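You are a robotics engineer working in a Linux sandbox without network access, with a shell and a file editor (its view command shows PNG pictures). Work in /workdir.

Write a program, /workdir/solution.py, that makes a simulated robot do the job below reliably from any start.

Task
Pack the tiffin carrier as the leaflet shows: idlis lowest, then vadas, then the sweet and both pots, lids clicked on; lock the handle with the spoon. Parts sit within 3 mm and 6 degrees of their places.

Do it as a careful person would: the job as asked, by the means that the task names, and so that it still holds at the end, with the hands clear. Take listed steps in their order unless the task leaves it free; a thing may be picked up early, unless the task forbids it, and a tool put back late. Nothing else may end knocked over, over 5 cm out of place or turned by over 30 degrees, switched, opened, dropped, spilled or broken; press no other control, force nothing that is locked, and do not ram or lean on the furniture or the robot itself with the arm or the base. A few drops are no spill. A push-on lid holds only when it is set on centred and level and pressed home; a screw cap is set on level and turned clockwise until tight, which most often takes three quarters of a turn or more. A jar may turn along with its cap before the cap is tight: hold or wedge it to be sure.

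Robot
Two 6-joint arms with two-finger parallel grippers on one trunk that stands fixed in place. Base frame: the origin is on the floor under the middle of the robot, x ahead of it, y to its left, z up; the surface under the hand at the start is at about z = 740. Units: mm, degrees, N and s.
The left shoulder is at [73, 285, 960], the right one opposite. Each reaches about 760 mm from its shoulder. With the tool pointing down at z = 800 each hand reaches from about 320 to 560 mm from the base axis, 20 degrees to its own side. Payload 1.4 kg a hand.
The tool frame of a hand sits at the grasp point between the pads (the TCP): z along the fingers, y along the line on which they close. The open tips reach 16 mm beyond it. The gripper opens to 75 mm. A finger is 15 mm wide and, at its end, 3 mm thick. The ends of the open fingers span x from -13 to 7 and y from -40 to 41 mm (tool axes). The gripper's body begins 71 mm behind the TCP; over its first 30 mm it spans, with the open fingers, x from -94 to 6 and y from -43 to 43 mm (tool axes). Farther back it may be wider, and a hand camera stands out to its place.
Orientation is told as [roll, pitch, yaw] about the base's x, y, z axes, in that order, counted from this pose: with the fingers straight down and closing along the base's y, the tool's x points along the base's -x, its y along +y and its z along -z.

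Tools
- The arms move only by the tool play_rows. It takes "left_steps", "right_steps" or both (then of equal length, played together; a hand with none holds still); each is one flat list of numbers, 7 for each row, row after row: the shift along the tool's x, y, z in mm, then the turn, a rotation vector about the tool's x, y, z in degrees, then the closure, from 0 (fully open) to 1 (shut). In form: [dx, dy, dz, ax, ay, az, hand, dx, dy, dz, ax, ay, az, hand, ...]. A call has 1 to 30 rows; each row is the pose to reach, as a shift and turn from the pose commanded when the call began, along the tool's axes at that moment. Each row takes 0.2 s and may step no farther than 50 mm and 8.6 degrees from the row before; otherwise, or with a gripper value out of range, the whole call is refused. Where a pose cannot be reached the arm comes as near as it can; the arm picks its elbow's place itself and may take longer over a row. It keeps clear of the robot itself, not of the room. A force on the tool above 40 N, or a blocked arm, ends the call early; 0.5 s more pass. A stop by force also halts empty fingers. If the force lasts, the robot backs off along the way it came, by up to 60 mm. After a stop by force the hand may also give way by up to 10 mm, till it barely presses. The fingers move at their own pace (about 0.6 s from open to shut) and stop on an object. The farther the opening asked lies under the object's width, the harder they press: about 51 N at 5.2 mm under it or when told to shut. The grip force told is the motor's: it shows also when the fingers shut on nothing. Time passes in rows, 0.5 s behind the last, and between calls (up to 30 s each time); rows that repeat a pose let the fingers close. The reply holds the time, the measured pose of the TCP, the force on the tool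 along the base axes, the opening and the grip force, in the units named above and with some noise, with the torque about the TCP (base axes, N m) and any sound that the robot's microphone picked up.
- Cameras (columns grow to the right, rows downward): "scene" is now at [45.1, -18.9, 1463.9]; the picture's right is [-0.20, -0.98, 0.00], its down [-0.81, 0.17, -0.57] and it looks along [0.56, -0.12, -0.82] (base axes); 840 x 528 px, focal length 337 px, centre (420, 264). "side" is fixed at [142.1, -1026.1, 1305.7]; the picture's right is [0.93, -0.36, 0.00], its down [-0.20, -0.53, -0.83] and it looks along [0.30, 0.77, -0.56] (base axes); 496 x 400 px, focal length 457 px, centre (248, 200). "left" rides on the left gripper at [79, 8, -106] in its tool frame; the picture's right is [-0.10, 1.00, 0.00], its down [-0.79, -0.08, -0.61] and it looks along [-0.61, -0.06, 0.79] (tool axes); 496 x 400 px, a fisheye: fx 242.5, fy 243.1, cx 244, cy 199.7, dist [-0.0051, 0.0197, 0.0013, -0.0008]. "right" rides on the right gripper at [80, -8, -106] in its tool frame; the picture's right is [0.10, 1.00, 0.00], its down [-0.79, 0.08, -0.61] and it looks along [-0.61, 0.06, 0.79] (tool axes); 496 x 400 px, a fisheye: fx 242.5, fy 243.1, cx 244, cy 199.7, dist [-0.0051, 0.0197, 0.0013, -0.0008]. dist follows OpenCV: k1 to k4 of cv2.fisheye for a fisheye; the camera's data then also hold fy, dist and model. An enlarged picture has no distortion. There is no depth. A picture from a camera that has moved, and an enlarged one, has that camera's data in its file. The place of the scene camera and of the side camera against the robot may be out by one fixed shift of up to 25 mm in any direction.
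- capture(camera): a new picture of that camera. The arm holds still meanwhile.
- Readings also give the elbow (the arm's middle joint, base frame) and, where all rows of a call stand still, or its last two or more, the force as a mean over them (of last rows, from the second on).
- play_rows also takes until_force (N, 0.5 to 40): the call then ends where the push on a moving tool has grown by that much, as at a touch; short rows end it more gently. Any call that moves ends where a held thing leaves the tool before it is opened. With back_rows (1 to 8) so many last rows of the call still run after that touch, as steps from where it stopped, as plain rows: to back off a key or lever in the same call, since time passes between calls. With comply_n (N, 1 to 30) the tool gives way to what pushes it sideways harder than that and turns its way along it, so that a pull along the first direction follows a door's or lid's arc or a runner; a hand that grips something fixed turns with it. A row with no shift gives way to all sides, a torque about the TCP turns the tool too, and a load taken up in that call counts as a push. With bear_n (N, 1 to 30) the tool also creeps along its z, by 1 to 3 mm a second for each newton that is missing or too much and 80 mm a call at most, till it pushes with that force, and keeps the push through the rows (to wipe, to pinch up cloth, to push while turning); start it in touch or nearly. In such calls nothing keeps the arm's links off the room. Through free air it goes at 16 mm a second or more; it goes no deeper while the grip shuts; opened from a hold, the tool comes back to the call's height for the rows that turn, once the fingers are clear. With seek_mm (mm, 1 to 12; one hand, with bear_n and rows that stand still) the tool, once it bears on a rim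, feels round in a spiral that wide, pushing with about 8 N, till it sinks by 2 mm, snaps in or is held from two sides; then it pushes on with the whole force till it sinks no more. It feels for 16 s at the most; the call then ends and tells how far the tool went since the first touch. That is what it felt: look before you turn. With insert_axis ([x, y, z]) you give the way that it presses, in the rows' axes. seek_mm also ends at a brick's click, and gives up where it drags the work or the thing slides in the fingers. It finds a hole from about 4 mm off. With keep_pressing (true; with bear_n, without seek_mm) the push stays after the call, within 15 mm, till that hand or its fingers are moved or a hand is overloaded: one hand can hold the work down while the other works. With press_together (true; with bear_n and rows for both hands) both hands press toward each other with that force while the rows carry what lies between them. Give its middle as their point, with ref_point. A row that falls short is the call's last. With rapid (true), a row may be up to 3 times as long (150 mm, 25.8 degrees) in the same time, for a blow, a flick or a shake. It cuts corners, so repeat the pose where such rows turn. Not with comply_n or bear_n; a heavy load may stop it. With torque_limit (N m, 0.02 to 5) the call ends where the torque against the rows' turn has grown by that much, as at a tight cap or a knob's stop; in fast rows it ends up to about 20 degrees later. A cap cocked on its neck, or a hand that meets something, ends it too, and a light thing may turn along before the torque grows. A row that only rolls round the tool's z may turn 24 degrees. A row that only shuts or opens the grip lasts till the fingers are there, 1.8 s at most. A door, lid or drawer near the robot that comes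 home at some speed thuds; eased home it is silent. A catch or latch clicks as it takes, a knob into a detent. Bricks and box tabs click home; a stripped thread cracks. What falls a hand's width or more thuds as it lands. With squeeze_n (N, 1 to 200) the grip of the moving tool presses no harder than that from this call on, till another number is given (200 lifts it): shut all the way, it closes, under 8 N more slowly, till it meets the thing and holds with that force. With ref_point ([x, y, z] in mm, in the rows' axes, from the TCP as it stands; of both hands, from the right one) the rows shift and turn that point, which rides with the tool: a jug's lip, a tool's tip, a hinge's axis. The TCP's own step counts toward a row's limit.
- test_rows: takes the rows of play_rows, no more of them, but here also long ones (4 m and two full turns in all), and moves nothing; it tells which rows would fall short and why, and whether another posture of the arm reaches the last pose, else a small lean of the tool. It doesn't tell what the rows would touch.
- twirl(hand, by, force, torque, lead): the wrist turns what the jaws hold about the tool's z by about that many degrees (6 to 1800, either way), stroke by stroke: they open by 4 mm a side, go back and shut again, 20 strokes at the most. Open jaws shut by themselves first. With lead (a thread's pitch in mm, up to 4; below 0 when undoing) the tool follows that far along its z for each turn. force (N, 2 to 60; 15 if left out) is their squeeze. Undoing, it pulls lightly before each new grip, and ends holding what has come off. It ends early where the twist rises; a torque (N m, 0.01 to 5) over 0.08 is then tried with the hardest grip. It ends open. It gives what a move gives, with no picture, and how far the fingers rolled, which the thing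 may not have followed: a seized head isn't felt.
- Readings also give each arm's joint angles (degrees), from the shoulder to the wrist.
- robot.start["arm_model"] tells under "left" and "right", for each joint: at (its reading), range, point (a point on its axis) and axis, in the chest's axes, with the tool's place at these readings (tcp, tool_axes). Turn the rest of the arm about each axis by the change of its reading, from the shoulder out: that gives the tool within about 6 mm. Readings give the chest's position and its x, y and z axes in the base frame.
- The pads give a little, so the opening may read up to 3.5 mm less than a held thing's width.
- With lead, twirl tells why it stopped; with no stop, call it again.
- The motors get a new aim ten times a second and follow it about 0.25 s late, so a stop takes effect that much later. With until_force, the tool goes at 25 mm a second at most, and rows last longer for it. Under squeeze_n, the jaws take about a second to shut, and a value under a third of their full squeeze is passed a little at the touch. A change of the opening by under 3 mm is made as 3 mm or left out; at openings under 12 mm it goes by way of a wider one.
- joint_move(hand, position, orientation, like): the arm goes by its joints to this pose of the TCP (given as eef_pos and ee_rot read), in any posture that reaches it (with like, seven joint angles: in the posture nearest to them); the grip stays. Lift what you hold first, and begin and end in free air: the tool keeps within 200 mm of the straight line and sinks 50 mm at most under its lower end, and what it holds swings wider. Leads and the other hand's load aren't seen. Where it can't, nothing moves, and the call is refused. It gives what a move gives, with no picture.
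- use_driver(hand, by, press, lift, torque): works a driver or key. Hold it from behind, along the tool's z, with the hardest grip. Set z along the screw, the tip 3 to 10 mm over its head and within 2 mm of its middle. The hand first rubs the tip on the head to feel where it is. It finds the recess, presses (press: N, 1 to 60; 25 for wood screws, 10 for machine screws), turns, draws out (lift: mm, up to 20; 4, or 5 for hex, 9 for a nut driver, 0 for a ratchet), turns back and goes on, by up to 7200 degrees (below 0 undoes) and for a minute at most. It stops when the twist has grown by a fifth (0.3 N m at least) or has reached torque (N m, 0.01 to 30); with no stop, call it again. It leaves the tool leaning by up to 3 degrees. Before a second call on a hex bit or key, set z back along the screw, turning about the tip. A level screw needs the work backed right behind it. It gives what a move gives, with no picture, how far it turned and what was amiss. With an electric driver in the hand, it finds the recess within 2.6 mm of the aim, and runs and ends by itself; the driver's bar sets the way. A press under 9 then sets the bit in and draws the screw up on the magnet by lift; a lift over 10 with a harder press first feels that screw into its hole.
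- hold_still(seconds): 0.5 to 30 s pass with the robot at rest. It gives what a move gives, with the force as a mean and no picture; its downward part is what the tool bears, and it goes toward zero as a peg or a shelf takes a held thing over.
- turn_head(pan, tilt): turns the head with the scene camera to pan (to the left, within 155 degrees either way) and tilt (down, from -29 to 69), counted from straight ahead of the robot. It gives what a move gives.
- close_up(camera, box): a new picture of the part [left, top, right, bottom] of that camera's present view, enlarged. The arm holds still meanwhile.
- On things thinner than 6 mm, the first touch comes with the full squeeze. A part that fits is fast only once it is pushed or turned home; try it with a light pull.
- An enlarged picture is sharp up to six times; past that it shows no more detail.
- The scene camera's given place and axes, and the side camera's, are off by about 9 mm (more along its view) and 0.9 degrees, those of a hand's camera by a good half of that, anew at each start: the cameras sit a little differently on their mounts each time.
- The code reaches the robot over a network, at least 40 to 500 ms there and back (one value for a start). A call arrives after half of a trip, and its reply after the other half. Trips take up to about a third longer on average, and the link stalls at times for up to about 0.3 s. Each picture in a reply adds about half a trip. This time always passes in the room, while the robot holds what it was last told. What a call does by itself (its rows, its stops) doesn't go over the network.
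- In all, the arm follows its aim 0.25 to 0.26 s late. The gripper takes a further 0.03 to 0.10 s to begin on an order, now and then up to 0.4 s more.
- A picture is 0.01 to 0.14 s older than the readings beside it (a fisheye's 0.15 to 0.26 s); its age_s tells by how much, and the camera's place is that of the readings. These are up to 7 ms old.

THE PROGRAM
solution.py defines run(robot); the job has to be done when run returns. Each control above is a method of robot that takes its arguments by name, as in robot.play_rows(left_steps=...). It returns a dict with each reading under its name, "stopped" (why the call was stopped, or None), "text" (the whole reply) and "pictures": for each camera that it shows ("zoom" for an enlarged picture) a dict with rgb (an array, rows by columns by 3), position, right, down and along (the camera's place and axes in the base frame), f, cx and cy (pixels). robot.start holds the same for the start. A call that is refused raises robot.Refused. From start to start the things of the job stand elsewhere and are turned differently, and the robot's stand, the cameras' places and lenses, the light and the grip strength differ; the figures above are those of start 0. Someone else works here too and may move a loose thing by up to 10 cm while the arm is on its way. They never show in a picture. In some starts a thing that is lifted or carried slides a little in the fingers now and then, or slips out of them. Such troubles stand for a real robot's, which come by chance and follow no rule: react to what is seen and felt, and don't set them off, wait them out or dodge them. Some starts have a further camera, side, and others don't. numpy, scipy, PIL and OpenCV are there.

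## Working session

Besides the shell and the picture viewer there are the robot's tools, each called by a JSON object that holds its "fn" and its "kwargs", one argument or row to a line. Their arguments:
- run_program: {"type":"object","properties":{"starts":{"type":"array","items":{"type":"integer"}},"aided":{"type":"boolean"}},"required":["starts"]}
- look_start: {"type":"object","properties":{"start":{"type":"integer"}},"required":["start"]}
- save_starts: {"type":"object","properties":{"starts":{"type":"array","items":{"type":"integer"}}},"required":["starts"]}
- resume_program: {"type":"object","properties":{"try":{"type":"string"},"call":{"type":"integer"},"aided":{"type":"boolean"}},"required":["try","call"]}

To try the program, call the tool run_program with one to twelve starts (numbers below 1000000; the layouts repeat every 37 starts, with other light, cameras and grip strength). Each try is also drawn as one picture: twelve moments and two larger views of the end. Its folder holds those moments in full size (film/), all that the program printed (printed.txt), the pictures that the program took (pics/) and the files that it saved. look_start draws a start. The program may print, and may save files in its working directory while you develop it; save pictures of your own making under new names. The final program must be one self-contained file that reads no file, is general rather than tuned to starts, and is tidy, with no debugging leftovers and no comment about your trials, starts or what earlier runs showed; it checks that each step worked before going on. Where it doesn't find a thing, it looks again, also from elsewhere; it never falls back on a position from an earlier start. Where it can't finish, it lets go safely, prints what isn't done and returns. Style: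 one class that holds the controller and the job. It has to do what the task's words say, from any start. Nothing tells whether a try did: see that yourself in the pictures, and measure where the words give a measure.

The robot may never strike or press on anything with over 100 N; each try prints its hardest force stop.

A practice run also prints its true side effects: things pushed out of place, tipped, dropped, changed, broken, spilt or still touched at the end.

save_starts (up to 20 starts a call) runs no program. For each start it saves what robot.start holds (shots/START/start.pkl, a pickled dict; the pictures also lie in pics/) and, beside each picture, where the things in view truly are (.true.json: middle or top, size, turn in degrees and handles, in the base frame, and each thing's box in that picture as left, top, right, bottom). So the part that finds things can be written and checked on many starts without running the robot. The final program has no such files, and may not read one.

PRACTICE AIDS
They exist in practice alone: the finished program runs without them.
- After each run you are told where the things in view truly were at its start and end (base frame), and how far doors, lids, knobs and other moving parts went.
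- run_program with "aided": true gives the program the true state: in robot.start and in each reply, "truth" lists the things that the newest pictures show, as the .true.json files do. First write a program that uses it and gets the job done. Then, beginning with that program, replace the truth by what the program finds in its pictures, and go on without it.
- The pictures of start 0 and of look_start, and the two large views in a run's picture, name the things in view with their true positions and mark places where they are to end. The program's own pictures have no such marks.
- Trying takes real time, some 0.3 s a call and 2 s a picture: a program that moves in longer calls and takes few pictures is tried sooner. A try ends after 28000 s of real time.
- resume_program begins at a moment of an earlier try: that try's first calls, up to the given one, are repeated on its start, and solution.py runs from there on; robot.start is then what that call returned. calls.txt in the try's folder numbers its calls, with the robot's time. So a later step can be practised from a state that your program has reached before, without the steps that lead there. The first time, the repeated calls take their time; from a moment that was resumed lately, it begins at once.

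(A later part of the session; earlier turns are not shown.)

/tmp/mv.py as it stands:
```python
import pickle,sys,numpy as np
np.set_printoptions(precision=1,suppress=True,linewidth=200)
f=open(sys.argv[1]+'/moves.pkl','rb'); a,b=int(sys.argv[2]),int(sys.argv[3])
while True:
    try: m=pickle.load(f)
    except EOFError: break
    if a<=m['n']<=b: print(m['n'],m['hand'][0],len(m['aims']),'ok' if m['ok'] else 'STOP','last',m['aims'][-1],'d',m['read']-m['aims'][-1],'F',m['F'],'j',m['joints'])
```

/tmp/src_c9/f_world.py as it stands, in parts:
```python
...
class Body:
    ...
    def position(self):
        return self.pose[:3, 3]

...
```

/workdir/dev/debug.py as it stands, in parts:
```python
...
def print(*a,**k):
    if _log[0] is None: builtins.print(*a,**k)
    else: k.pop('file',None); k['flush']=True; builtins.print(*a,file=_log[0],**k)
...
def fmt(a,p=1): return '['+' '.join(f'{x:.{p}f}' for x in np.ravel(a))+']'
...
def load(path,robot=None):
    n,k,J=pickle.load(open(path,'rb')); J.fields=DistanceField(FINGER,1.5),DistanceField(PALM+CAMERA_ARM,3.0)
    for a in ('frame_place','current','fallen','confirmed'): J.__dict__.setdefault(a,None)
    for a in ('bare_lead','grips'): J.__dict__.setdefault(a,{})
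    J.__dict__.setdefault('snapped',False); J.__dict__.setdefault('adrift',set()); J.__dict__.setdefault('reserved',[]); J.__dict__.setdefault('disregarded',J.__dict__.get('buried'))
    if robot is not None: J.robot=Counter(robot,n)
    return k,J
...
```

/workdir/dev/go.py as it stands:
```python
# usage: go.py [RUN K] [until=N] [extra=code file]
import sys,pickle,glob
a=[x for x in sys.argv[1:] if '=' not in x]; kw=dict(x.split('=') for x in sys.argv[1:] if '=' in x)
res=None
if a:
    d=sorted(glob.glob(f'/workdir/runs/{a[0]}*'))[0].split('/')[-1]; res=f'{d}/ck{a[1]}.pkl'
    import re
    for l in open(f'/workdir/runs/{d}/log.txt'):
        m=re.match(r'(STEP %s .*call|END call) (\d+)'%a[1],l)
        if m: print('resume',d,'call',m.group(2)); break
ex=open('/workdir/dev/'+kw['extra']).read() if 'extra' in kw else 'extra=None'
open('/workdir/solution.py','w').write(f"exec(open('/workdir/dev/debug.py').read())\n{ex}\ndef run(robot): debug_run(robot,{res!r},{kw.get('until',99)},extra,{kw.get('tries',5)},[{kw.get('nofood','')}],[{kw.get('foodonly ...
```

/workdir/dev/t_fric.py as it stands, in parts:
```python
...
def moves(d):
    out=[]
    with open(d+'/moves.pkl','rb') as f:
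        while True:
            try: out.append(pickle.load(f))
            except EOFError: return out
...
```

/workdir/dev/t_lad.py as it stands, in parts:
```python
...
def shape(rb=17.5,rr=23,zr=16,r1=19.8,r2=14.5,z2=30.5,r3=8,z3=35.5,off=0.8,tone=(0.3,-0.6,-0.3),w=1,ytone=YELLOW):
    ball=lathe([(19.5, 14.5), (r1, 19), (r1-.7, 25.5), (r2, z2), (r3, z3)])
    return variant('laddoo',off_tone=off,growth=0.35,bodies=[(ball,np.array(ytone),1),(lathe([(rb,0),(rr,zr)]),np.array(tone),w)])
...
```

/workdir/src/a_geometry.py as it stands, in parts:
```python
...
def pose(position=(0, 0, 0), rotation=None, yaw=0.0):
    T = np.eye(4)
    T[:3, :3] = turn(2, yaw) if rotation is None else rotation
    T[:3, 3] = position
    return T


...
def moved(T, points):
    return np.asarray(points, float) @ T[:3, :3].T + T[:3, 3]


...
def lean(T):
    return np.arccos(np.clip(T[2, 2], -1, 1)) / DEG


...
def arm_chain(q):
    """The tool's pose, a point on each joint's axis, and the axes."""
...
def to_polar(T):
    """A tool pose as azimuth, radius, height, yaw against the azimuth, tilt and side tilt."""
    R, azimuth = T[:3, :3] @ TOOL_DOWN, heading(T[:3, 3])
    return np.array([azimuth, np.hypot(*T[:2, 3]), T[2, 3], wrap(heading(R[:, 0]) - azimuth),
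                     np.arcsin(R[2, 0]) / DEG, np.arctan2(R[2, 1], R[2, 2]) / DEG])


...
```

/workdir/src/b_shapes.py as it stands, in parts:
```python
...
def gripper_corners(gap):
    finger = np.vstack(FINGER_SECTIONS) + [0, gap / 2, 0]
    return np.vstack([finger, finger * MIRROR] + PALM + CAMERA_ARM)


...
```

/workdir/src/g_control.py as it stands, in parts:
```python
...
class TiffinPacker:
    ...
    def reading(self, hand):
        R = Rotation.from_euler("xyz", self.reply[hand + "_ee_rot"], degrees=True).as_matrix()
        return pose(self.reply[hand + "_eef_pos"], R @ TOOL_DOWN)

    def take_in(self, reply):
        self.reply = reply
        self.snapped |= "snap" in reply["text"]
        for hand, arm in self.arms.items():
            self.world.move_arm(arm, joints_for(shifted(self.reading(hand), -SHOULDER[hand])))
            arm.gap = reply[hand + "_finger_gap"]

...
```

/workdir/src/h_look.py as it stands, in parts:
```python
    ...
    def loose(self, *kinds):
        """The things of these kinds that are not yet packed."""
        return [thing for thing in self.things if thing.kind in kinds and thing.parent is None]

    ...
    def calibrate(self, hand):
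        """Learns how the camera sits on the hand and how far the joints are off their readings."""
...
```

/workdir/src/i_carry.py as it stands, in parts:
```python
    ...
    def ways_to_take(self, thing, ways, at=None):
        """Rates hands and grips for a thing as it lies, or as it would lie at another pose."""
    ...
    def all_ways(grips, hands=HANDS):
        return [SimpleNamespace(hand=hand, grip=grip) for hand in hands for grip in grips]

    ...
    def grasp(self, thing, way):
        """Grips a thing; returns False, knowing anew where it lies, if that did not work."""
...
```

```bash
cd /workdir; cat > dev/x_shut.py <<'E'
def extra(J):
    me=int(os.getcwd().split('start')[-1].split('_')[0])
    J.calibrate('left')
    R=J.robot
    def rows(gaps,dy=0,dz=0,**o):
        J.closure['left']=float(np.clip(1-gaps[-1]/75,0,1))
        r=R.play_rows(left_steps=[v for g in gaps for v in (0,dy,dz,0,0,0,float(np.clip(1-g/75,0,1)))],**o); J.take_in(r)
        if r['stopped']: J.command['left']=J.reading('left')
        else: J.command['left']=J.command['left']@pose((0,dy,dz))
        return f"{r['left_finger_gap']:.1f}/{r['left_finger_force']:.1f}{'!' if r['stopped'] else ''}"
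    S={'1':lambda:rows([0,0],squeeze_n=1),
       '2':lambda:rows([0,0],squeeze_n=2),
       '3':lambda:rows([0,0],squeeze_n=3.2),
       'P':lambda:rows([45,45],squeeze_n=1.5)}
    todo=list({0:'12P3',1:'P321',2:'21P3',3:'3P12'}[me%4])
    def shut_on(hand,thing):
        k=todo.pop(0); out=[]; t0=R.t
        for i in range(13):
            o=S[k](); g=75*(1-J.closure['left'])
            if i%3==0: o+='>'+rows([g]*6)
            out.append(o)
            rows([[52,57,64][i%3]],squeeze_n=200)
            if i%2: rows([[52,57,64][i%3]],dy=[1.5,-3,3,-3,3,-1.5][i//2])
        builtins.print(k,thing.kind,' '.join(out),f'{R.t-t0:.0f}s'); print('EXP',k,thing.kind,' '.join(out))
        return False
    J.shut_on=shut_on
    for t in sorted(J.loose('idli','vada'),key=lambda t:(t.kind,-t.position[1])):
        if not todo: break
        ways=J.ways_to_take(t,J.all_ways([g for g in t.shape.grips if abs(to_polar(g)[5])<1],['left']))
        if ways and max(w.take_room for w in ways)>6:
            J.grasp(t,max(ways,key=lambda w:min(w.take_room,14)-0.03*abs(lean(w.grip)-150)))
E
python dev/go.py until=1 extra=x_shut.py
```

```text
(no output)
```

{"fn": "run_program", "kwargs": {
  "starts": [0,5,6,3],
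  "aided": true
}}

```text
start 0: the program crashed; ended at 308 s after 189 calls; force stops 0; side effects: tiffin idli2 broken; picture: runs/031_start0/film.png
truly, at the start (base frame, mm): tiffin frame middle [496.0, -198.0, 833.0], turned 89.0 degrees; tiffin tin middle [595.0, -13.0, 766.0], turned -27.0 degrees; tiffin tin middle [592.0, -367.0, 766.0], turned 97.0 degrees; tiffin tin middle [566.0, 191.0, 766.0], turned -54.0 degrees; idli middle [366.0, 153.0, 755.0], turned -85.0 degrees; vada middle [288.0, 146.0, 754.0], turned -85.0 degrees; idli middle [372.0, 75.0, 755.0], turned -85.0 degrees; vada middle [294.0, 69.0, 754.0], turned -85.0 degrees; idli middle [378.0, -3.0, 755.0], turned -85.0 degrees; vada middle [301.0, -9.0, 754.0], turned -85.0 degrees; chutney pot middle [264.0, -421.0, 755.0], turned -159.0 degrees; chutney pot middle [476.0, -341.0, 755.0], turned 57.0 degrees; laddoo sweet middle [379.0, -215.0, 758.0], turned -168.0 degrees; tiffin lid middle [652.0, -545.0, 752.0], turned 178.0 degrees; carrying handle middle [407.0, -504.0, 765.0], turned 135.0 degrees; tiffin spoon middle [298.0, -566.0, 754.0], turned -90.0 degrees
truly, at the end (base frame, mm): tiffin frame middle [496.0, -198.0, 833.0], turned 89.0 degrees; tiffin tin middle [595.0, -13.0, 766.0], turned -27.0 degrees; tiffin tin middle [592.0, -367.0, 766.0], turned 97.0 degrees; tiffin tin middle [566.0, 191.0, 766.0], turned -54.0 degrees; idli middle [365.0, 153.0, 755.0], turned -85.0 degrees; vada middle [288.0, 146.0, 754.0], turned -85.0 degrees; idli middle [372.0, 74.0, 755.0], turned -85.0 degrees; vada middle [294.0, 69.0, 754.0], turned -85.0 degrees; idli middle [378.0, -3.0, 755.0], turned -85.0 degrees; vada middle [301.0, -9.0, 754.0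], turned -85.0 degrees; chutney pot middle [264.0, -421.0, 755.0], turned -159.0 degrees; chutney pot middle [476.0, -341.0, 755.0], turned 57.0 degrees; laddoo sweet middle [379.0, -215.0, 758.0], turned -168.0 degrees; tiffin lid middle [652.0, -545.0, 752.0], turned 178.0 degrees; carrying handle middle [407.0, -504.0, 765.0], turned 135.0 degrees; tiffin spoon middle [298.0, -566.0, 754.0], turned -90.0 degrees
1 idli 46.8/1.8>46.8/1.4 46.2/2.3 45.8/3.2 45.6/3.6>45.6/5.0 45.4/4.3 45.2/4.4 45.8/3.0>45.8/2.3 46.2/1.9 45.2/4.6 45.8/3.0>45.8/3.0 45.6/3.6 45.4/4.3 46.0/2.6>46.0/2.8 56s
2 idli 45.8/4.2>45.8/3.8 46.4/2.7 45.6/5.1 45.6/4.5>45.6/4.9 46.2/3.2 45.0/7.5 45.8/4.2>45.8/4.4 45.8/4.0 45.8/3.9 45.8/4.7>45.8/4.4 45.8/5.0 47.2/1.5 45.8/4.8>45.8/4.1 55s
P idli 45.8/4.1>45.8/5.0 46.4/3.1 45.0/7.1! 45.8/3.9>45.8/4.4 45.8/4.7 47.2/1.0 45.8/4.0>45.8/4.1 45.8/5.2 47.2/1.4 46.6/1.9>46.6/3.0 46.2/2.9 44.0/42.4 45.6/0.1>45.6/0.0 54s
FAILED Trouble('something is in the way of the fingers at the vada')
Traceback (most recent call last):
  File "<string>", line 119, in debug_run
  File "solution.py", line 32, in extra
    J.grasp(t,max(ways,key=lambda w:min(w.take_room,14)-0.03*abs(lean(w.grip)-150)))
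    ~~~~~~~^^^^^^^^^^^^^^^^^^^^^^^^^^^^^^^^^^^^^^^^^^^^^^^^^^^^^^^^^^^^^^^^^^^^^^^^^
  File "/tmp/all_0.py", line 1644, in grasp
    raise Trouble(f"something is in the way of the fingers at the {thing.kind}")
<run_path>.Trouble: something is in the way of the fingers at the vada

During handling of the above exception, another exception occurred:

Traceback (most recent call last):
  File "solution.py", line 34, in run
    def run(robot): debug_run(robot,None,1,extra,5,[],[],[])
                    ~~~~~~~~~^^^^^^^^^^^^^^^^^^^^^^^^^^^^^^^
  File "<string>", line 121, in debug_run
AttributeError: Can't get local object 'extra.<locals>.shut_on'

start 5: the program ran to its end; ended at 360 s after 223 calls; force stops 0; side effects: none; picture: runs/031_start5/film.png
truly, at the start (base frame, mm): tiffin frame middle [613.0, -226.0, 833.0], turned -91.0 degrees; tiffin tin middle [391.0, -150.0, 766.0], turned -15.0 degrees; tiffin tin middle [583.0, -397.0, 766.0], turned 60.0 degrees; tiffin tin middle [608.0, 45.0, 766.0], turned 101.0 degrees; idli middle [424.0, 226.0, 755.0], turned -97.0 degrees; vada middle [347.0, 236.0, 754.0], turned -97.0 degrees; idli middle [414.0, 149.0, 755.0], turned -97.0 degrees; vada middle [337.0, 159.0, 754.0], turned -97.0 degrees; idli middle [404.0, 71.0, 755.0], turned -97.0 degrees; vada middle [327.0, 82.0, 754.0], turned -97.0 degrees; chutney pot middle [274.0, -117.0, 755.0], turned 0.0 degrees; chutney pot middle [259.0, -200.0, 755.0], turned 59.0 degrees; laddoo sweet middle [522.0, -111.0, 758.0], turned 19.0 degrees; tiffin lid middle [591.0, -614.0, 752.0], turned 169.0 degrees; carrying handle middle [403.0, -552.0, 765.0], turned 119.0 degrees; tiffin spoon middle [266.0, -556.0, 754.0], turned -90.0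 degrees
truly, at the end (base frame, mm): tiffin frame middle [613.0, -226.0, 833.0], turned -91.0 degrees; tiffin tin middle [391.0, -150.0, 766.0], turned -15.0 degrees; tiffin tin middle [583.0, -397.0, 766.0], turned 60.0 degrees; tiffin tin middle [608.0, 45.0, 766.0], turned 101.0 degrees; idli middle [425.0, 227.0, 755.0], turned -97.0 degrees; vada middle [347.0, 237.0, 754.0], turned -97.0 degrees; idli middle [414.0, 149.0, 755.0], turned -98.0 degrees; vada middle [337.0, 159.0, 754.0], turned -97.0 degrees; idli middle [404.0, 71.0, 755.0], turned -97.0 degrees; vada middle [327.0, 82.0, 754.0], turned -97.0 degrees; chutney pot middle [274.0, -117.0, 755.0], turned 0.0 degrees; chutney pot middle [259.0, -200.0, 755.0], turned 59.0 degrees; laddoo sweet middle [522.0, -111.0, 758.0], turned 19.0 degrees; tiffin lid middle [591.0, -614.0, 752.0], turned 169.0 degrees; carrying handle middle [403.0, -552.0, 765.0], turned 119.0 degrees; tiffin spoon middle [266.0, -556.0, 754.0], turned -90.0 degrees
P idli 46.3/3.2>46.3/3.6 46.7/1.7 47.1/1.4 45.8/4.6>45.8/4.2 46.3/2.7 44.9/8.3! 46.1/3.1>46.1/3.2 46.5/3.0 45.6/5.1 45.5/5.4>45.5/4.7 45.5/5.0 46.8/1.7 45.6/4.7>45.6/4.3 56s
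3 idli 45.4/4.4>45.4/4.2 45.9/3.1 45.6/3.3 45.2/4.2>45.2/4.4 45.9/2.6 45.0/5.5 43.9/21.9>44.5/7.3 45.8/2.2 45.5/3.4 45.9/1.7>45.9/2.5 45.5/3.3 45.2/4.8 44.6/6.7>44.6/5.8 58s
2 idli 45.4/4.1>45.4/4.0 45.9/3.2 44.9/5.7 45.6/3.4>45.6/3.9 46.0/2.5 45.0/5.2 45.6/4.2>45.6/3.2 45.4/4.3 45.8/2.7 45.5/3.8>45.5/3.8 45.9/3.0 45.0/5.0 46.1/1.2>46.3/1.8 58s
1 vada 46.0/3.9>46.0/4.3 45.8/4.7 45.8/5.1 45.8/5.1>45.8/5.4 46.1/3.4 47.5/1.2 46.0/3.7>46.0/4.2 46.5/2.9 44.9/7.5 46.0/3.0>46.0/3.5 46.4/2.6 45.5/5.3 46.1/2.9>46.1/3.0 57s

start 6: the program crashed; ended at 268 s after 188 calls; force stops 0; side effects: tiffin idli2 broken; picture: runs/031_start6/film.png
truly, at the start (base frame, mm): tiffin frame middle [455.0, -168.0, 833.0], turned 90.0 degrees; tiffin tin middle [570.0, -3.0, 766.0], turned -169.0 degrees; tiffin tin middle [483.0, -364.0, 766.0], turned 23.0 degrees; tiffin tin middle [545.0, 275.0, 766.0], turned -27.0 degrees; idli middle [382.0, 266.0, 755.0], turned -90.0 degrees; vada middle [304.0, 266.0, 754.0], turned -90.0 degrees; idli middle [383.0, 188.0, 755.0], turned -90.0 degrees; vada middle [305.0, 188.0, 754.0], turned -90.0 degrees; idli middle [383.0, 110.0, 755.0], turned -90.0 degrees; vada middle [305.0, 110.0, 754.0], turned -90.0 degrees; chutney pot middle [319.0, -88.0, 755.0], turned -7.0 degrees; chutney pot middle [391.0, -54.0, 755.0], turned -65.0 degrees; laddoo sweet middle [643.0, -260.0, 758.0], turned 144.0 degrees; tiffin lid middle [612.0, -556.0, 752.0], turned -57.0 degrees; carrying handle middle [430.0, -595.0, 765.0], turned -98.0 degrees; tiffin spoon middle [316.0, -541.0, 754.0], turned -104.0 degrees
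truly, at the end (base frame, mm): tiffin frame middle [455.0, -168.0, 833.0], turned 90.0 degrees; tiffin tin middle [570.0, -3.0, 766.0], turned -169.0 degrees; tiffin tin middle [483.0, -364.0, 766.0], turned 23.0 degrees; tiffin tin middle [545.0, 275.0, 766.0], turned -27.0 degrees; idli middle [382.0, 268.0, 755.0], turned -88.0 degrees; vada middle [304.0, 266.0, 754.0], turned -90.0 degrees; idli middle [382.0, 188.0, 755.0], turned -90.0 degrees; vada middle [305.0, 188.0, 754.0], turned -90.0 degrees; idli middle [383.0, 112.0, 755.0], turned -90.0 degrees; vada middle [305.0, 110.0, 754.0], turned -90.0 degrees; chutney pot middle [319.0, -88.0, 755.0], turned -7.0 degrees; chutney pot middle [391.0, -54.0, 755.0], turned -65.0 degrees; laddoo sweet middle [643.0, -260.0, 758.0], turned 144.0 degrees; tiffin lid middle [612.0, -556.0, 752.0], turned -57.0 degrees; carrying handle middle [430.0, -595.0, 765.0], turned -98.0 degrees; tiffin spoon middle [316.0, -541.0, 754.0], turned -104.0 degrees
2 idli 45.8/2.9>45.8/2.3 45.5/3.6 44.2/9.2 45.7/3.0>45.7/2.9 45.4/4.0 45.2/4.8 45.8/3.1>45.8/3.2 45.4/3.9 45.4/4.9 45.8/3.3>45.8/2.8 45.5/4.2 45.4/4.8 45.8/3.0>45.8/3.0 50s
1 idli 46.2/2.5>46.2/2.0 45.8/3.4 46.9/1.5 45.6/4.2>45.6/3.9 45.4/4.7 45.4/4.6 45.8/3.6>45.8/3.7 45.6/4.3 46.8/1.2 46.2/2.6>46.2/2.7 45.8/3.0 46.9/1.0 45.7/4.5>45.7/3.7 49s
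P idli 46.2/3.6>46.2/3.0 46.6/2.5 46.9/2.3 45.7/4.4>45.7/4.8 46.2/3.1 43.0/7.0! 45.1/0.0>45.1/0.0 45.1/0.1 44.2/0.0 45.1/0.0>45.1/0.1 45.1/0.0 44.2/0.2 45.1/0.1>45.1/0.0 46s
FAILED Trouble('something is in the way of the fingers at the vada')
Traceback (most recent call last):
  File "<string>", line 119, in debug_run
  File "solution.py", line 32, in extra
    J.grasp(t,max(ways,key=lambda w:min(w.take_room,14)-0.03*abs(lean(w.grip)-150)))
    ~~~~~~~^^^^^^^^^^^^^^^^^^^^^^^^^^^^^^^^^^^^^^^^^^^^^^^^^^^^^^^^^^^^^^^^^^^^^^^^^
  File "/tmp/all_0.py", line 1644, in grasp
    raise Trouble(f"something is in the way of the fingers at the {thing.kind}")
<run_path>.Trouble: something is in the way of the fingers at the vada

During handling of the above exception, another exception occurred:

Traceback (most recent call last):
  File "solution.py", line 34, in run
    def run(robot): debug_run(robot,None,1,extra,5,[],[],[])
                    ~~~~~~~~~^^^^^^^^^^^^^^^^^^^^^^^^^^^^^^^
  File "<string>", line 121, in debug_run
AttributeError: Can't get local object 'extra.<locals>.shut_on'

start 3: the program ran to its end; ended at 371 s after 220 calls; force stops 0; side effects: none; picture: runs/031_start3/film.png
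truly, at the start (base frame, mm): tiffin frame middle [488.0, -211.0, 833.0], turned -91.0 degrees; tiffin tin middle [619.0, -17.0, 766.0], turned 10.0 degrees; tiffin tin middle [475.0, -370.0, 766.0], turned 94.0 degrees; tiffin tin middle [694.0, 149.0, 766.0], turned -25.0 degrees; idli middle [432.0, 172.0, 755.0], turned -106.0 degrees; vada middle [357.0, 194.0, 754.0], turned -106.0 degrees; idli middle [410.0, 97.0, 755.0], turned -106.0 degrees; vada middle [335.0, 119.0, 754.0], turned -106.0 degrees; idli middle [388.0, 23.0, 755.0], turned -106.0 degrees; vada middle [314.0, 44.0, 754.0], turned -106.0 degrees; chutney pot middle [342.0, -275.0, 755.0], turned 58.0 degrees; chutney pot middle [316.0, -655.0, 755.0], turned 46.0 degrees; laddoo sweet middle [304.0, -83.0, 758.0], turned -31.0 degrees; tiffin lid middle [608.0, -519.0, 752.0], turned -88.0 degrees; carrying handle middle [436.0, -613.0, 765.0], turned -75.0 degrees; tiffin spoon middle [315.0, -504.0, 754.0], turned -83.0 degrees
truly, at the end (base frame, mm): tiffin frame middle [488.0, -211.0, 833.0], turned -91.0 degrees; tiffin tin middle [619.0, -17.0, 766.0], turned 10.0 degrees; tiffin tin middle [475.0, -370.0, 766.0], turned 94.0 degrees; tiffin tin middle [694.0, 149.0, 766.0], turned -25.0 degrees; idli middle [432.0, 172.0, 755.0], turned -106.0 degrees; vada middle [358.0, 194.0, 754.0], turned -105.0 degrees; idli middle [410.0, 98.0, 755.0], turned -108.0 degrees; vada middle [336.0, 119.0, 754.0], turned -106.0 degrees; idli middle [389.0, 22.0, 755.0], turned -107.0 degrees; vada middle [314.0, 44.0, 754.0], turned -106.0 degrees; chutney pot middle [342.0, -275.0, 755.0], turned 58.0 degrees; chutney pot middle [316.0, -655.0, 755.0], turned 46.0 degrees; laddoo sweet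 middle [304.0, -83.0, 758.0], turned -31.0 degrees; tiffin lid middle [608.0, -519.0, 752.0], turned -88.0 degrees; carrying handle middle [436.0, -613.0, 765.0], turned -75.0 degrees; tiffin spoon middle [315.0, -504.0, 754.0], turned -83.0 degrees
3 idli 45.8/4.9>45.8/4.4 46.2/2.7 45.4/5.7 45.6/5.0>45.4/4.8 46.1/3.5 45.4/6.2 46.7/2.0>46.7/1.8 45.6/4.4 45.6/5.1 45.6/4.5>45.6/5.0 46.2/3.3 45.4/5.6 44.5/10.0>45.0/7.5 60s
P idli 45.4/3.8>45.4/4.0 46.1/3.0 45.1/5.7! 45.8/3.8>45.8/2.7 46.1/2.4 45.1/4.3! 46.4/1.8>46.4/2.0 45.9/2.5 45.6/3.5 45.4/4.5>45.4/3.9 46.6/1.2 46.7/0.6 46.2/2.4>46.2/2.5 58s
1 idli 45.9/4.3>45.9/4.3 45.8/4.5 47.0/1.8 45.8/4.3>45.8/4.6 46.2/3.0 47.4/0.8 46.1/3.2>46.1/3.9 45.8/4.3 45.8/4.3 45.6/5.1>45.6/4.9 45.0/7.5 47.4/1.4 45.9/4.1>45.9/4.3 60s
2 vada 46.4/2.4>46.4/3.0 46.7/2.5 47.0/1.5 45.8/4.4>45.8/3.8 45.8/4.8 46.9/1.1 46.4/3.0>46.4/3.4 46.7/2.0 47.0/1.0 45.8/4.0>45.8/4.1 46.2/2.9 45.3/5.2 45.9/3.6>45.9/3.5 59s
```

```bash
cd /workdir; for s in 0 6; do grep -B9 TROUBLE runs/031_start$s/log.txt | cut -c1-190; done; python /tmp/mv.py runs/031_start0 180 190 | cut -c1-220; grep -n "JOINT_LOW\|JOINT_HIGH\|OVERRUN\|SHAKE\|LEAD_LIMIT" src/a_geometry.py src/b_shapes.py src/f_world.py; grep -A8 "^def joint_margin" src/*.py
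```

```text
   #145 TEXT stopped in row 2 (left hand): the held thing left the tool; the commanded pose is now the measured one
EXP P idli 45.8/4.1>45.8/5.0 46.4/3.1 45.0/7.1! 45.8/3.9>45.8/4.4 45.8/4.7 47.2/1.0 45.8/4.0>45.8/4.1 45.8/5.2 47.2/1.4 46.6/1.9>46.6/3.0 46.2/2.9 44.0/42.4 45.6/0.1>45.6/0.0
      #176 gap left 64 {} -> 63.6 F 0.1
      #178 gap left 64 {} -> 63.6 F 0.1
      #179 travel left to [-34 273 -162 44 32 -0] miss 30.8
      ~180 l vada2 ok1 sc 0.71 sh 0.98 su 1 ch [0.6 -1.8 0.5 -0.1 -0.2 -0.1] pr [1.6 1.9 1.4]
      #183 reach left 29.1>33.5 in 3 off [-17.3 26.1 -13.2] lead [-0.1 -0.5 0.7 -0.1 -0.1 -0.1] F [-0.2 -0.2 0.4]
      #186 reach left 35.7>49.4 in 3 off [-21.6 40.3 -21.8] lead [-0.1 -0.5 0.7 -0.1 -0.1 -0.1] F [-0.6 -1.2 0.4]
      #189 reach left 49.4>49.8 in 3 off [-22.6 40.1 -23.1] lead [-0.1 -0.5 0.7 -0.1 -0.1 -0.1] F [-0.5 -0.6 -0.1]
   TROUBLE something is in the way of the fingers at the vada @ _run_code/<module>/run/debug_run/extra/grasp
   #152 TEXT stopped in row 2 (left hand): the held thing left the tool; the commanded pose is now the measured one
EXP P idli 46.2/3.6>46.2/3.0 46.6/2.5 46.9/2.3 45.7/4.4>45.7/4.8 46.2/3.1 43.0/7.0! 45.1/0.0>45.1/0.0 45.1/0.1 44.2/0.0 45.1/0.0>45.1/0.1 45.1/0.0 44.2/0.2 45.1/0.1>45.1/0.0
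      #175 gap left 64 {} -> 64.1 F 0.0
      #177 gap left 64 {} -> 64.1 F 0.1
      #178 travel left to [-9 253 -162 29 32 0] miss 8.4
      ~179 l vada2 ok2 sc 0.56 sh 0.98 su 0 ch [-0.4 0.7 -0.7 0.1 -0.1 0.1] pr [2.1 1.7 2.0]
      #182 reach left 9.0>7.1 in 3 off [0.5 -0.4 -11.7] lead [0.8 0.7 0.3 0.0 -0.1 0.2] F [-0.1 0.2 0.2]
      #185 reach left 13.8>13.7 in 3 off [-0.5 -0.6 -22.8] lead [0.8 0.7 0.3 0.0 -0.1 0.2] F [-0.5 0.8 0.3]
      #188 reach left 13.7>13.3 in 3 off [-0.1 -0.4 -22.1] lead [0.8 0.7 0.3 0.0 -0.1 0.2] F [0.0 0.1 0.6]
   TROUBLE something is in the way of the fingers at the vada @ _run_code/<module>/run/debug_run/extra/grasp
181 l 11 ok last [-43.    5.8 146.2   7.9  25.3 -49.8] d [ 0.3  1.4 -5.1  0.5 -3.4  8.5] F [0.4, 0.0, -0.2] j [42.8, 7.1, 0.0, 141.1, 8.4, 111.9, 41.4]
182 l 11 ok last [-43.3   6.1 146.4   8.4  26.1 -51.9] d [ 0.2  1.3 -5.7  0.3 -4.  10. ] F [0.4, -0.7, -0.4] j [43.1, 7.4, 0.0, 140.7, 8.7, 112.2, 41.9]
183 l 12 ok last [-43.3   6.1 147.    8.   26.3 -52.2] d [ 0.   1.6 -6.6  0.7 -4.4 11.1] F [-0.2, -0.2, 0.4] j [43.3, 7.6, 0.0, 140.5, 8.6, 111.9, 41.1]
184 l 13 ok last [-43.1   8.3 147.2   4.5  25.3 -49.8] d [-0.7  0.9 -8.1  2.6 -5.1 12. ] F [0.1, 0.1, 0.8] j [43.7, 9.2, 0.0, 139.1, 7.0, 110.2, 37.7]
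185 l 15 ok last [-43.4   8.7 147.2   5.   26.2 -51.9] d [-0.7  1.1 -8.2  1.9 -5.6 13.8] F [-0.1, -0.6, 0.7] j [44.0, 9.9, 0.0, 138.9, 7.0, 110.6, 38.2]
186 l 15 ok last [-43.4   8.7 148.    4.4  26.3 -52.2] d [-1.   1.4 -9.4  2.7 -5.6 14.3] F [-0.6, -1.2, 0.4] j [44.4, 10.1, 0.0, 138.5, 7.1, 110.7, 37.9]
187 l 15 ok last [-43.1   8.3 147.2   4.5  25.3 -49.8] d [-1.   1.2 -9.3  2.9 -5.7 14. ] F [-0.1, 0.3, -0.6] j [44.0, 9.6, 0.0, 137.9, 7.4, 109.6, 35.9]
188 l 16 ok last [-43.3   8.6 147.3   4.9  26.  -51.9] d [-0.7  1.1 -9.2  2.8 -5.8 14.2] F [0.5, -0.1, -0.1] j [44.0, 9.7, 0.0, 138.1, 7.7, 110.2, 37.7]
189 l 15 ok last [-43.4   8.6 148.    4.3  26.3 -52.2] d [-0.8  1.  -9.2  2.4 -5.7 14.2] F [-0.5, -0.6, -0.1] j [44.1, 9.6, 0.0, 138.8, 6.8, 110.5, 38.0]
src/a_geometry.py:103:JOINT_LOW = np.array([-140.0, -88.0, FOREARM_BEND + 14.5, -80.0, -88.0, -118.0])
src/a_geometry.py:104:JOINT_HIGH = np.array([140.0, 118.0, 175.0, 80.0, 88.0, 118.0])
src/a_geometry.py:105:OVERRUN = np.array([3, 3, 6, 3, 3, 3])  # how far a correction may go beyond that range
src/a_geometry.py:106:LEAD_LIMIT = np.array([5, 5, 8, 2, 2, 2])
src/a_geometry.py:107:SHAKE = np.outer([1, -0.8, 0.6, -0.45, 0.3, -0.15, 0], [0.4, 1.2, -0.8, 0.5, -0.5, 0.5])
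src/a_geometry.py:141:    return min((q - JOINT_LOW).min(), (JOINT_HIGH - q).min())
src/a_geometry.py:def joint_margin(q):
src/a_geometry.py-    return min((q - JOINT_LOW).min(), (JOINT_HIGH - q).min())
src/a_geometry.py-
src/a_geometry.py-
src/a_geometry.py-def aimed(yaw, tilt, side=0.0):
src/a_geometry.py-    """Tool axes: the fingers tilted from straight down toward the heading yaw, and sideways."""
src/a_geometry.py-    return turn(2, yaw) @ turn(1, -tilt) @ turn(0, side) @ TOOL_DOWN
src/a_geometry.py-
src/a_geometry.py-
```

```bash
cd /workdir; sed -n 95,141p src/a_geometry.py; cat > /tmp/fold.py <<'E'
exec(open('/workdir/dev/debug.py').read())
import glob
rows=[]
for f in sorted(glob.glob('/workdir/runs/0*/moves.pkl')):
    with open(f,'rb') as fh:
        while True:
            try: m=pickle.load(fh)
            except Exception: break
            if not m['ok']: continue
            q=m['aims'][-1]; r=m['read']
            T,pts,ax=arm_chain(r); Tq,pq,_=arm_chain(q)
            rows.append((f.split('/')[3],m['n'],m['hand'][0],q,r,np.array(pts),np.array(pq),np.linalg.norm(T[:3,3]-Tq[:3,3]),np.abs(q-r).max(),T))
print(len(rows))
sel=[x for x in rows if x[3][2]>133]
seen=set()
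for x in sorted(sel,key=lambda x:-x[3][2]):
    key=(x[0],round(x[3][2]/1.5),round(x[3][1]/4))
    if key in seen: continue
    seen.add(key)
    p,w=x[5][3],x[5][4]
    print(x[0],x[1],x[2],'cmd',fmt(x[3][1:5],0),'read',fmt(x[4][1:5],0),f'err {x[7]:.0f} pitch r,z {np.hypot(*p[:2]):.0f} {p[2]:.0f} wrist {np.hypot(*w[:2]):.0f} {w[2]:.0f}')
E
python /tmp/fold.py | head -50
```

```text
HANDS = ("left", "right")
SHOULDER = {"left": np.array([60.0, 300.0, 960.0]), "right": np.array([60.0, -300.0, 960.0])}
SHOULDER_OUT, UPPER_ARM, FOREARM, WRIST_LINK, FOREARM_BEND = 20.0, 264.0, 252.25, 74.0, 13.76
WRIST_TO_TCP = np.array([44.0, 0.0, 166.3])
TOOL_DOWN = np.diag([-1.0, 1.0, -1.0])
FULL_GAP = 75.0
# Joints: swing, shoulder, elbow, wrist pitch, wrist side tilt, roll.
JOINT_LOW = np.array([-140.0, -88.0, FOREARM_BEND + 14.5, -80.0, -88.0, -118.0])
JOINT_HIGH = np.array([140.0, 118.0, 175.0, 80.0, 88.0, 118.0])
OVERRUN = np.array([3, 3, 6, 3, 3, 3])  # how far a correction may go beyond that range
LEAD_LIMIT = np.array([5, 5, 8, 2, 2, 2])
SHAKE = np.outer([1, -0.8, 0.6, -0.45, 0.3, -0.15, 0], [0.4, 1.2, -0.8, 0.5, -0.5, 0.5])


def arm_chain(q):
    """The tool's pose, a point on each joint's axis, and the axes."""
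    out, side = along(q[0]), along(q[0] + 90)
    rises = np.array([90 - q[1], 90 + FOREARM_BEND - q[1] - q[2], 90 - q[1] - q[2] - q[3]]) * DEG
    points = [0 * out, SHOULDER_OUT * out]
    for length, rise in zip((UPPER_ARM, FOREARM, WRIST_LINK), rises):
        points.append(points[-1] + length * (np.cos(rise) * out + np.sin(rise) * UP))
    link = turn(2, q[0]) @ turn(1, q[1] + q[2] + q[3] - 180)
    R = link @ turn(0, q[4]) @ TOOL_DOWN @ turn(2, q[5])
    return (pose(points[-1] + R @ WRIST_TO_TCP, R), np.array(points + points[-1:]),
            np.array([UP, side, side, side, link[:, 0], R[:, 2]]))


def joints_for(T):
    """Joint angles for a tool pose; beyond reach the elbow's angle comes out below its range."""
    wrist = T[:3, 3] - T[:3, :3] @ WRIST_TO_TCP
    swing = heading(wrist)
    R = turn(2, -swing) @ T[:3, :3]
    tilt, side = np.arctan2(R[0, 2], -R[2, 2]) / DEG, np.arcsin(np.clip(R[1, 2], -1, 1)) / DEG
    roll = heading((turn(1, -tilt) @ turn(0, side) @ TOOL_DOWN).T @ R[:, 0])
    out = np.hypot(*wrist[:2]) - SHOULDER_OUT - WRIST_LINK * np.sin(tilt * DEG)
    up = wrist[2] + WRIST_LINK * np.cos(tilt * DEG)
    cosine = (out ** 2 + up ** 2 - UPPER_ARM ** 2 - FOREARM ** 2) / (2 * UPPER_ARM * FOREARM)
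    bend = np.arccos(np.clip(cosine, -1, 1))
    shoulder = 90 - (np.arctan2(up, out) + np.arctan2(
        FOREARM * np.sin(bend), UPPER_ARM + FOREARM * np.cos(bend))) / DEG
    elbow = bend / DEG + FOREARM_BEND
    return np.array([swing, shoulder, elbow, 180 - tilt - shoulder - elbow, side, roll])


def joint_margin(q):
    return min((q - JOINT_LOW).min(), (JOINT_HIGH - q).min())
4309
026_start7 199 r cmd [13 163 -31 27] read [13 163 -31 26] err 1 pitch r,z 156 18 wrist 200 -43
026_start7 197 r cmd [5 162 -23 26] read [4 162 -22 26] err 2 pitch r,z 155 38 wrist 198 -22
026_start7 202 r cmd [2 161 -19 26] read [2 161 -19 26] err 4 pitch r,z 156 46 wrist 199 -15
026_start7 195 r cmd [-2 161 -15 26] read [-2 160 -14 26] err 2 pitch r,z 157 59 wrist 200 -2
026_start7 347 r cmd [9 159 -11 -26] read [9 159 -10 -26] err 1 pitch r,z 171 34 wrist 199 -35
031_start6 188 l cmd [1 159 -7 19] read [-5 155 5 18] err 25 pitch r,z 171 81 wrist 203 14
026_start7 345 r cmd [3 158 -3 -26] read [3 158 -3 -26] err 1 pitch r,z 172 53 wrist 200 -16
031_start6 183 l cmd [1 158 -4 19] read [-5 155 5 19] err 22 pitch r,z 172 81 wrist 203 14
026_start7 349 r cmd [-1 157 1 -26] read [-0 158 0 -26] err 3 pitch r,z 168 61 wrist 196 -7
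026_start0 82 r cmd [5 157 -3 19] read [5 157 -2 19] err 1 pitch r,z 176 49 wrist 201 -21
031_start6 181 l cmd [-2 157 -1 19] read [-6 155 5 19] err 13 pitch r,z 170 81 wrist 202 14
031_start6 178 l cmd [-3 157 0 18] read [-6 155 5 19] err 13 pitch r,z 170 83 wrist 203 16
026_start0 81 r cmd [3 156 1 19] read [3 156 1 19] err 1 pitch r,z 177 56 wrist 202 -13
028_start1 694 r cmd [15 156 -37 2] read [14 157 -37 2] err 3 pitch r,z 183 23 wrist 237 -28
028_start1 692 r cmd [8 155 -30 2] read [8 156 -31 3] err 2 pitch r,z 182 43 wrist 236 -8
028_start6 390 l cmd [17 155 -32 -2] read [18 155 -32 -2] err 2 pitch r,z 192 17 wrist 239 -40
028_start1 690 r cmd [5 154 -26 2] read [4 155 -26 2] err 3 pitch r,z 182 56 wrist 236 6
028_start6 388 l cmd [11 154 -26 -2] read [12 154 -27 -3] err 1 pitch r,z 192 36 wrist 240 -21
026_start0 79 r cmd [-5 154 11 19] read [-5 154 11 19] err 1 pitch r,z 175 84 wrist 201 15
028_start6 399 l cmd [9 153 -23 -2] read [9 154 -22 -3] err 4 pitch r,z 192 46 wrist 239 -11
026_start0 84 r cmd [-5 153 11 19] read [-5 153 11 19] err 2 pitch r,z 176 86 wrist 202 17
026_start7 65 r cmd [10 153 -16 -3] read [10 153 -16 -3] err 1 pitch r,z 195 42 wrist 235 -21
028_start2 64 r cmd [17 153 -26 -4] read [17 153 -26 -4] err 3 pitch r,z 200 21 wrist 243 -39
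031_start5 184 l cmd [12 153 -17 2] read [12 153 -17 2] err 1 pitch r,z 197 37 wrist 236 -26
028_start2 62 r cmd [11 152 -19 -4] read [11 152 -19 -4] err 1 pitch r,z 201 43 wrist 244 -17
026_start0 322 l cmd [21 152 -35 5] read [21 152 -34 6] err 1 pitch r,z 205 12 wrist 255 -43
028_start1 584 l cmd [22 152 -35 3] read [22 152 -36 3] err 1 pitch r,z 205 8 wrist 254 -47
028_start2 70 r cmd [8 152 -15 -4] read [8 152 -15 -4] err 1 pitch r,z 198 53 wrist 241 -7
026_start7 63 r cmd [5 151 -9 -3] read [5 151 -9 -3] err 0 pitch r,z 197 62 wrist 237 0
031_start5 182 l cmd [7 151 -10 2] read [7 151 -10 2] err 1 pitch r,z 198 57 wrist 237 -6
026_start7 258 r cmd [17 151 -29 0] read [17 151 -29 0] err 0 pitch r,z 206 23 wrist 254 -33
026_start0 320 l cmd [15 151 -28 5] read [15 151 -28 6] err 1 pitch r,z 205 32 wrist 254 -23
028_start1 582 l cmd [16 151 -29 3] read [16 151 -29 3] err 2 pitch r,z 205 28 wrist 254 -27
028_start1 580 l cmd [13 151 -25 3] read [13 151 -26 3] err 2 pitch r,z 205 40 wrist 255 -14
028_start2 60 r cmd [6 151 -13 -3] read [6 150 -12 -3] err 3 pitch r,z 202 63 wrist 246 3
026_start0 325 l cmd [12 151 -25 5] read [12 151 -24 5] err 4 pitch r,z 205 41 wrist 254 -15
026_start7 69 r cmd [3 150 -6 -3] read [3 150 -6 -3] err 4 pitch r,z 197 71 wrist 236 9
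031_start5 223 l cmd [4 150 -6 2] read [4 151 -6 2] err 2 pitch r,z 198 67 wrist 237 4
026_start7 256 r cmd [12 150 -23 0] read [12 150 -22 0] err 1 pitch r,z 208 45 wrist 256 -11
026_start7 260 r cmd [9 150 -19 0] read [10 150 -19 0] err 5 pitch r,z 205 51 wrist 252 -6
026_start7 254 r cmd [8 149 -18 0] read [8 149 -17 0] err 2 pitch r,z 208 61 wrist 257 5
027_start9 120 r cmd [-14 148 1 32] read [-15 148 1 32] err 4 pitch r,z 173 131 wrist 226 79
031_start0 189 l cmd [9 148 4 26] read [10 139 7 21] err 57 pitch r,z 243 83 wrist 274 16
031_start0 188 l cmd [9 147 5 26] read [10 138 8 20] err 55 pitch r,z 246 85 wrist 276 17
031_start3 181 l cmd [16 147 -15 2] read [16 147 -15 2] err 1 pitch r,z 221 37 wrist 260 -26
027_start9 119 r cmd [-15 147 3 32] read [-15 147 4 32] err 3 pitch r,z 173 136 wrist 225 83
031_start0 179 l cmd [6 146 8 25] read [7 141 9 22] err 30 pitch r,z 233 84 wrist 262 16
031_start0 181 l cmd [6 146 8 25] read [7 141 8 22] err 30 pitch r,z 233 85 wrist 262 17
031_start3 179 l cmd [11 146 -9 2] read [11 146 -9 2] err 1 pitch r,z 223 57 wrist 262 -6Exception ignored on flushing sys.stdout:
BrokenPipeError: [Errno 32] Broken pipe
```

View /workdir/runs/031_start0/film.png

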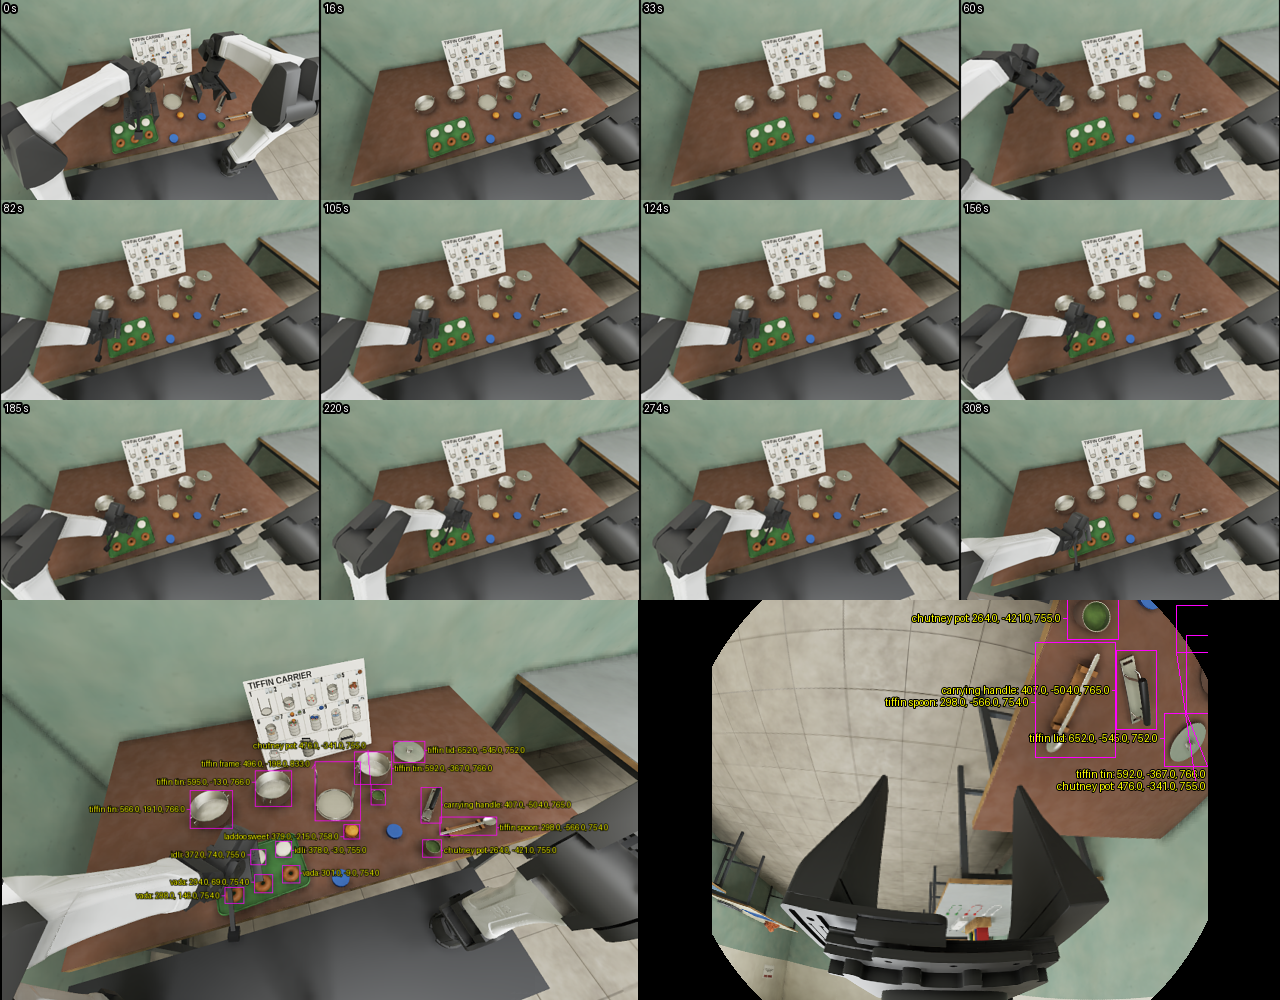

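```bash
cd /workdir; grep -n "^PALM\|^CAMERA_ARM\|^FINGER\b\|^FINGER =\|^GRIPPER_SKIN\|^FORK" -A2 src/b_shapes.py | cut -c1-200; grep -A4 "^def gripper_corners" src/b_shapes.py; grep -rl "test_rows" dev old 2>/dev/null | head; cat >> /tmp/fold.py <<'E'
print('---')
G=gripper_corners(60)
out=[]
for x in rows:
    sh=SHOULDER['left' if x[2]=='l' else 'right']; T=x[9]; P=moved(T,G)+sh; i=P[:,0].argmin(); cam=moved(T,[79,8,-106])+sh
    out.append((P[i,0],x[0],x[1],x[2],P[i],cam,x[7]))
seen=set()
for o in sorted(out,key=lambda o:o[0]):
    if abs(o[4][1])>345: continue
    key=(o[1],round(o[4][1]/30),round(o[4][2]/30),o[6]>8)
    if key in seen: continue
    seen.add(key)
    if o[0]<185: print(o[1],o[2],o[3],fmt(o[4],0),'cam',fmt(o[5],0),f'err {o[6]:.0f}')
E
python /tmp/fold.py | sed -n '/---/,$p' | head -50
```

```text
89:FINGER = [np.vstack(pair) for pair in zip(FINGER_SECTIONS, FINGER_SECTIONS[1:])]
90:PALM = [box((-94, 6), (-43, 43), (-68, -84)), box((-94, -72), (-20, 20), (-83, -105)),
91-        np.vstack([circle(29, z, 12, (-44, 0)) for z in (-83, -205)])]
92:CAMERA_ARM = [box((-16, 75), (-12, 12), (-125, -108)), box((68, 106), (-22, 22), (-136, -98))]
93-FINGER_PLANES, PALM_PLANES = (np.array([planes_of(solid) for solid in solids]) for solids in (FINGER, PALM))
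94-MIRROR = np.array([1, -1, 1])
--
137:GRIPPER_SKIN = np.vstack([skin_of(solid, 12) for solid in PALM + CAMERA_ARM + [
138-    np.vstack(FINGER_SECTIONS[::3]) * [1, side, 1] + [0, side * FULL_GAP / 4, 0] for side in (-1, 1)]])
139-BALL = unit([point for point in box(*[np.linspace(-1, 1, 5)] * 3) if np.abs(point).max() == 1])
140:FORK_GAP = 13.0  # the opening at which both fingertips push a cake
141:FORK = np.array([(skin_of(FINGER[0], 1.2) + [0, FORK_GAP / 2, 0]) * side for side in (1, MIRROR)])
142-FINGERTIP = (3.5, 15)  # x and z of the point with which shut fingers press
def gripper_corners(gap):
    finger = np.vstack(FINGER_SECTIONS) + [0, gap / 2, 0]
    return np.vstack([finger, finger * MIRROR] + PALM + CAMERA_ARM)


---
025_start11 47 l [138 54 1044] cam [185 68 1036] err 2
025_start0 51 l [138 55 1044] cam [185 69 1035] err 2
025_start7 52 l [138 54 1045] cam [186 68 1036] err 1
025_start10 52 l [139 55 1043] cam [186 69 1035] err 3
031_start0 179 l [139 139 873] cam [178 127 861] err 30
031_start6 182 l [140 228 872] cam [181 229 860] err 15
025_start11 43 l [143 53 1026] cam [191 68 1018] err 2
025_start7 45 l [143 54 1026] cam [191 68 1018] err 2
025_start10 48 l [143 54 1027] cam [191 68 1019] err 4
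025_start0 44 l [143 54 1026] cam [191 68 1018] err 2
031_start0 186 l [144 89 870] cam [184 118 859] err 56
026_start0 417 l [147 61 855] cam [196 64 847] err 5
026_start0 410 l [149 57 860] cam [198 61 852] err 3
025_start11 78 l [150 -27 1047] cam [197 -34 1034] err 2
025_start7 83 l [150 -26 1046] cam [198 -32 1032] err 4
025_start0 80 l [150 -27 1047] cam [198 -34 1033] err 3
025_start10 82 l [150 -27 1048] cam [198 -34 1034] err 2
026_start7 65 r [153 -213 832] cam [194 -205 822] err 1
025_start7 80 l [153 -35 1034] cam [201 -41 1020] err 2
025_start0 74 l [153 -35 1032] cam [201 -42 1019] err 3
026_start7 69 r [154 -213 862] cam [194 -205 852] err 4
025_start10 79 l [154 -34 1034] cam [202 -41 1021] err 1
025_start11 75 l [155 -34 1032] cam [203 -41 1019] err 3
024_start7 32 l [164 -77 1062] cam [211 10 1090] err 1
024_start0 33 l [164 -86 1050] cam [211 1 1077] err 3
024_start10 34 l [165 -79 1049] cam [211 8 1077] err 2
026_start7 349 r [165 -236 845] cam [213 -246 834] err 3
024_start11 29 l [165 -85 1045] cam [212 2 1073] err 3
024_start7 28 l [165 -85 1075] cam [212 2 1102] err 2
024_start10 25 l [166 -87 1073] cam [213 -0 1101] err 2
024_start11 25 l [166 -86 1075] cam [213 2 1102] err 1
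024_start0 26 l [166 -85 1074] cam [213 2 1101] err 1
026_start7 348 r [167 -237 817] cam [215 -247 806] err 0
026_start11 238 l [168 52 1043] cam [216 39 1043] err 2
028_start2 70 r [172 -206 841] cam [214 -207 832] err 1
028_start1 1080 r [174 -323 983] cam [212 -304 977] err 4
027_start9 189 l [175 -99 1040] cam [333 -23 1001] err 1
028_start2 64 r [175 -206 809] cam [216 -207 800] err 3
026_start0 372 l [175 -135 1005] cam [334 -59 969] err 5
031_start5 222 l [176 249 830] cam [220 271 819] err 2
031_start5 223 l [176 249 860] cam [220 271 849] err 2
026_start0 344 l [176 -135 1005] cam [335 -60 969] err 4
028_start1 698 r [179 -199 832] cam [221 -191 830] err 8
028_start1 695 r [180 -198 805] cam [222 -191 803] err 4
028_start2 309 r [184 -245 1075] cam [212 -218 1057] err 1
028_start2 311 r [184 -244 1045] cam [212 -218 1026] err 2
```

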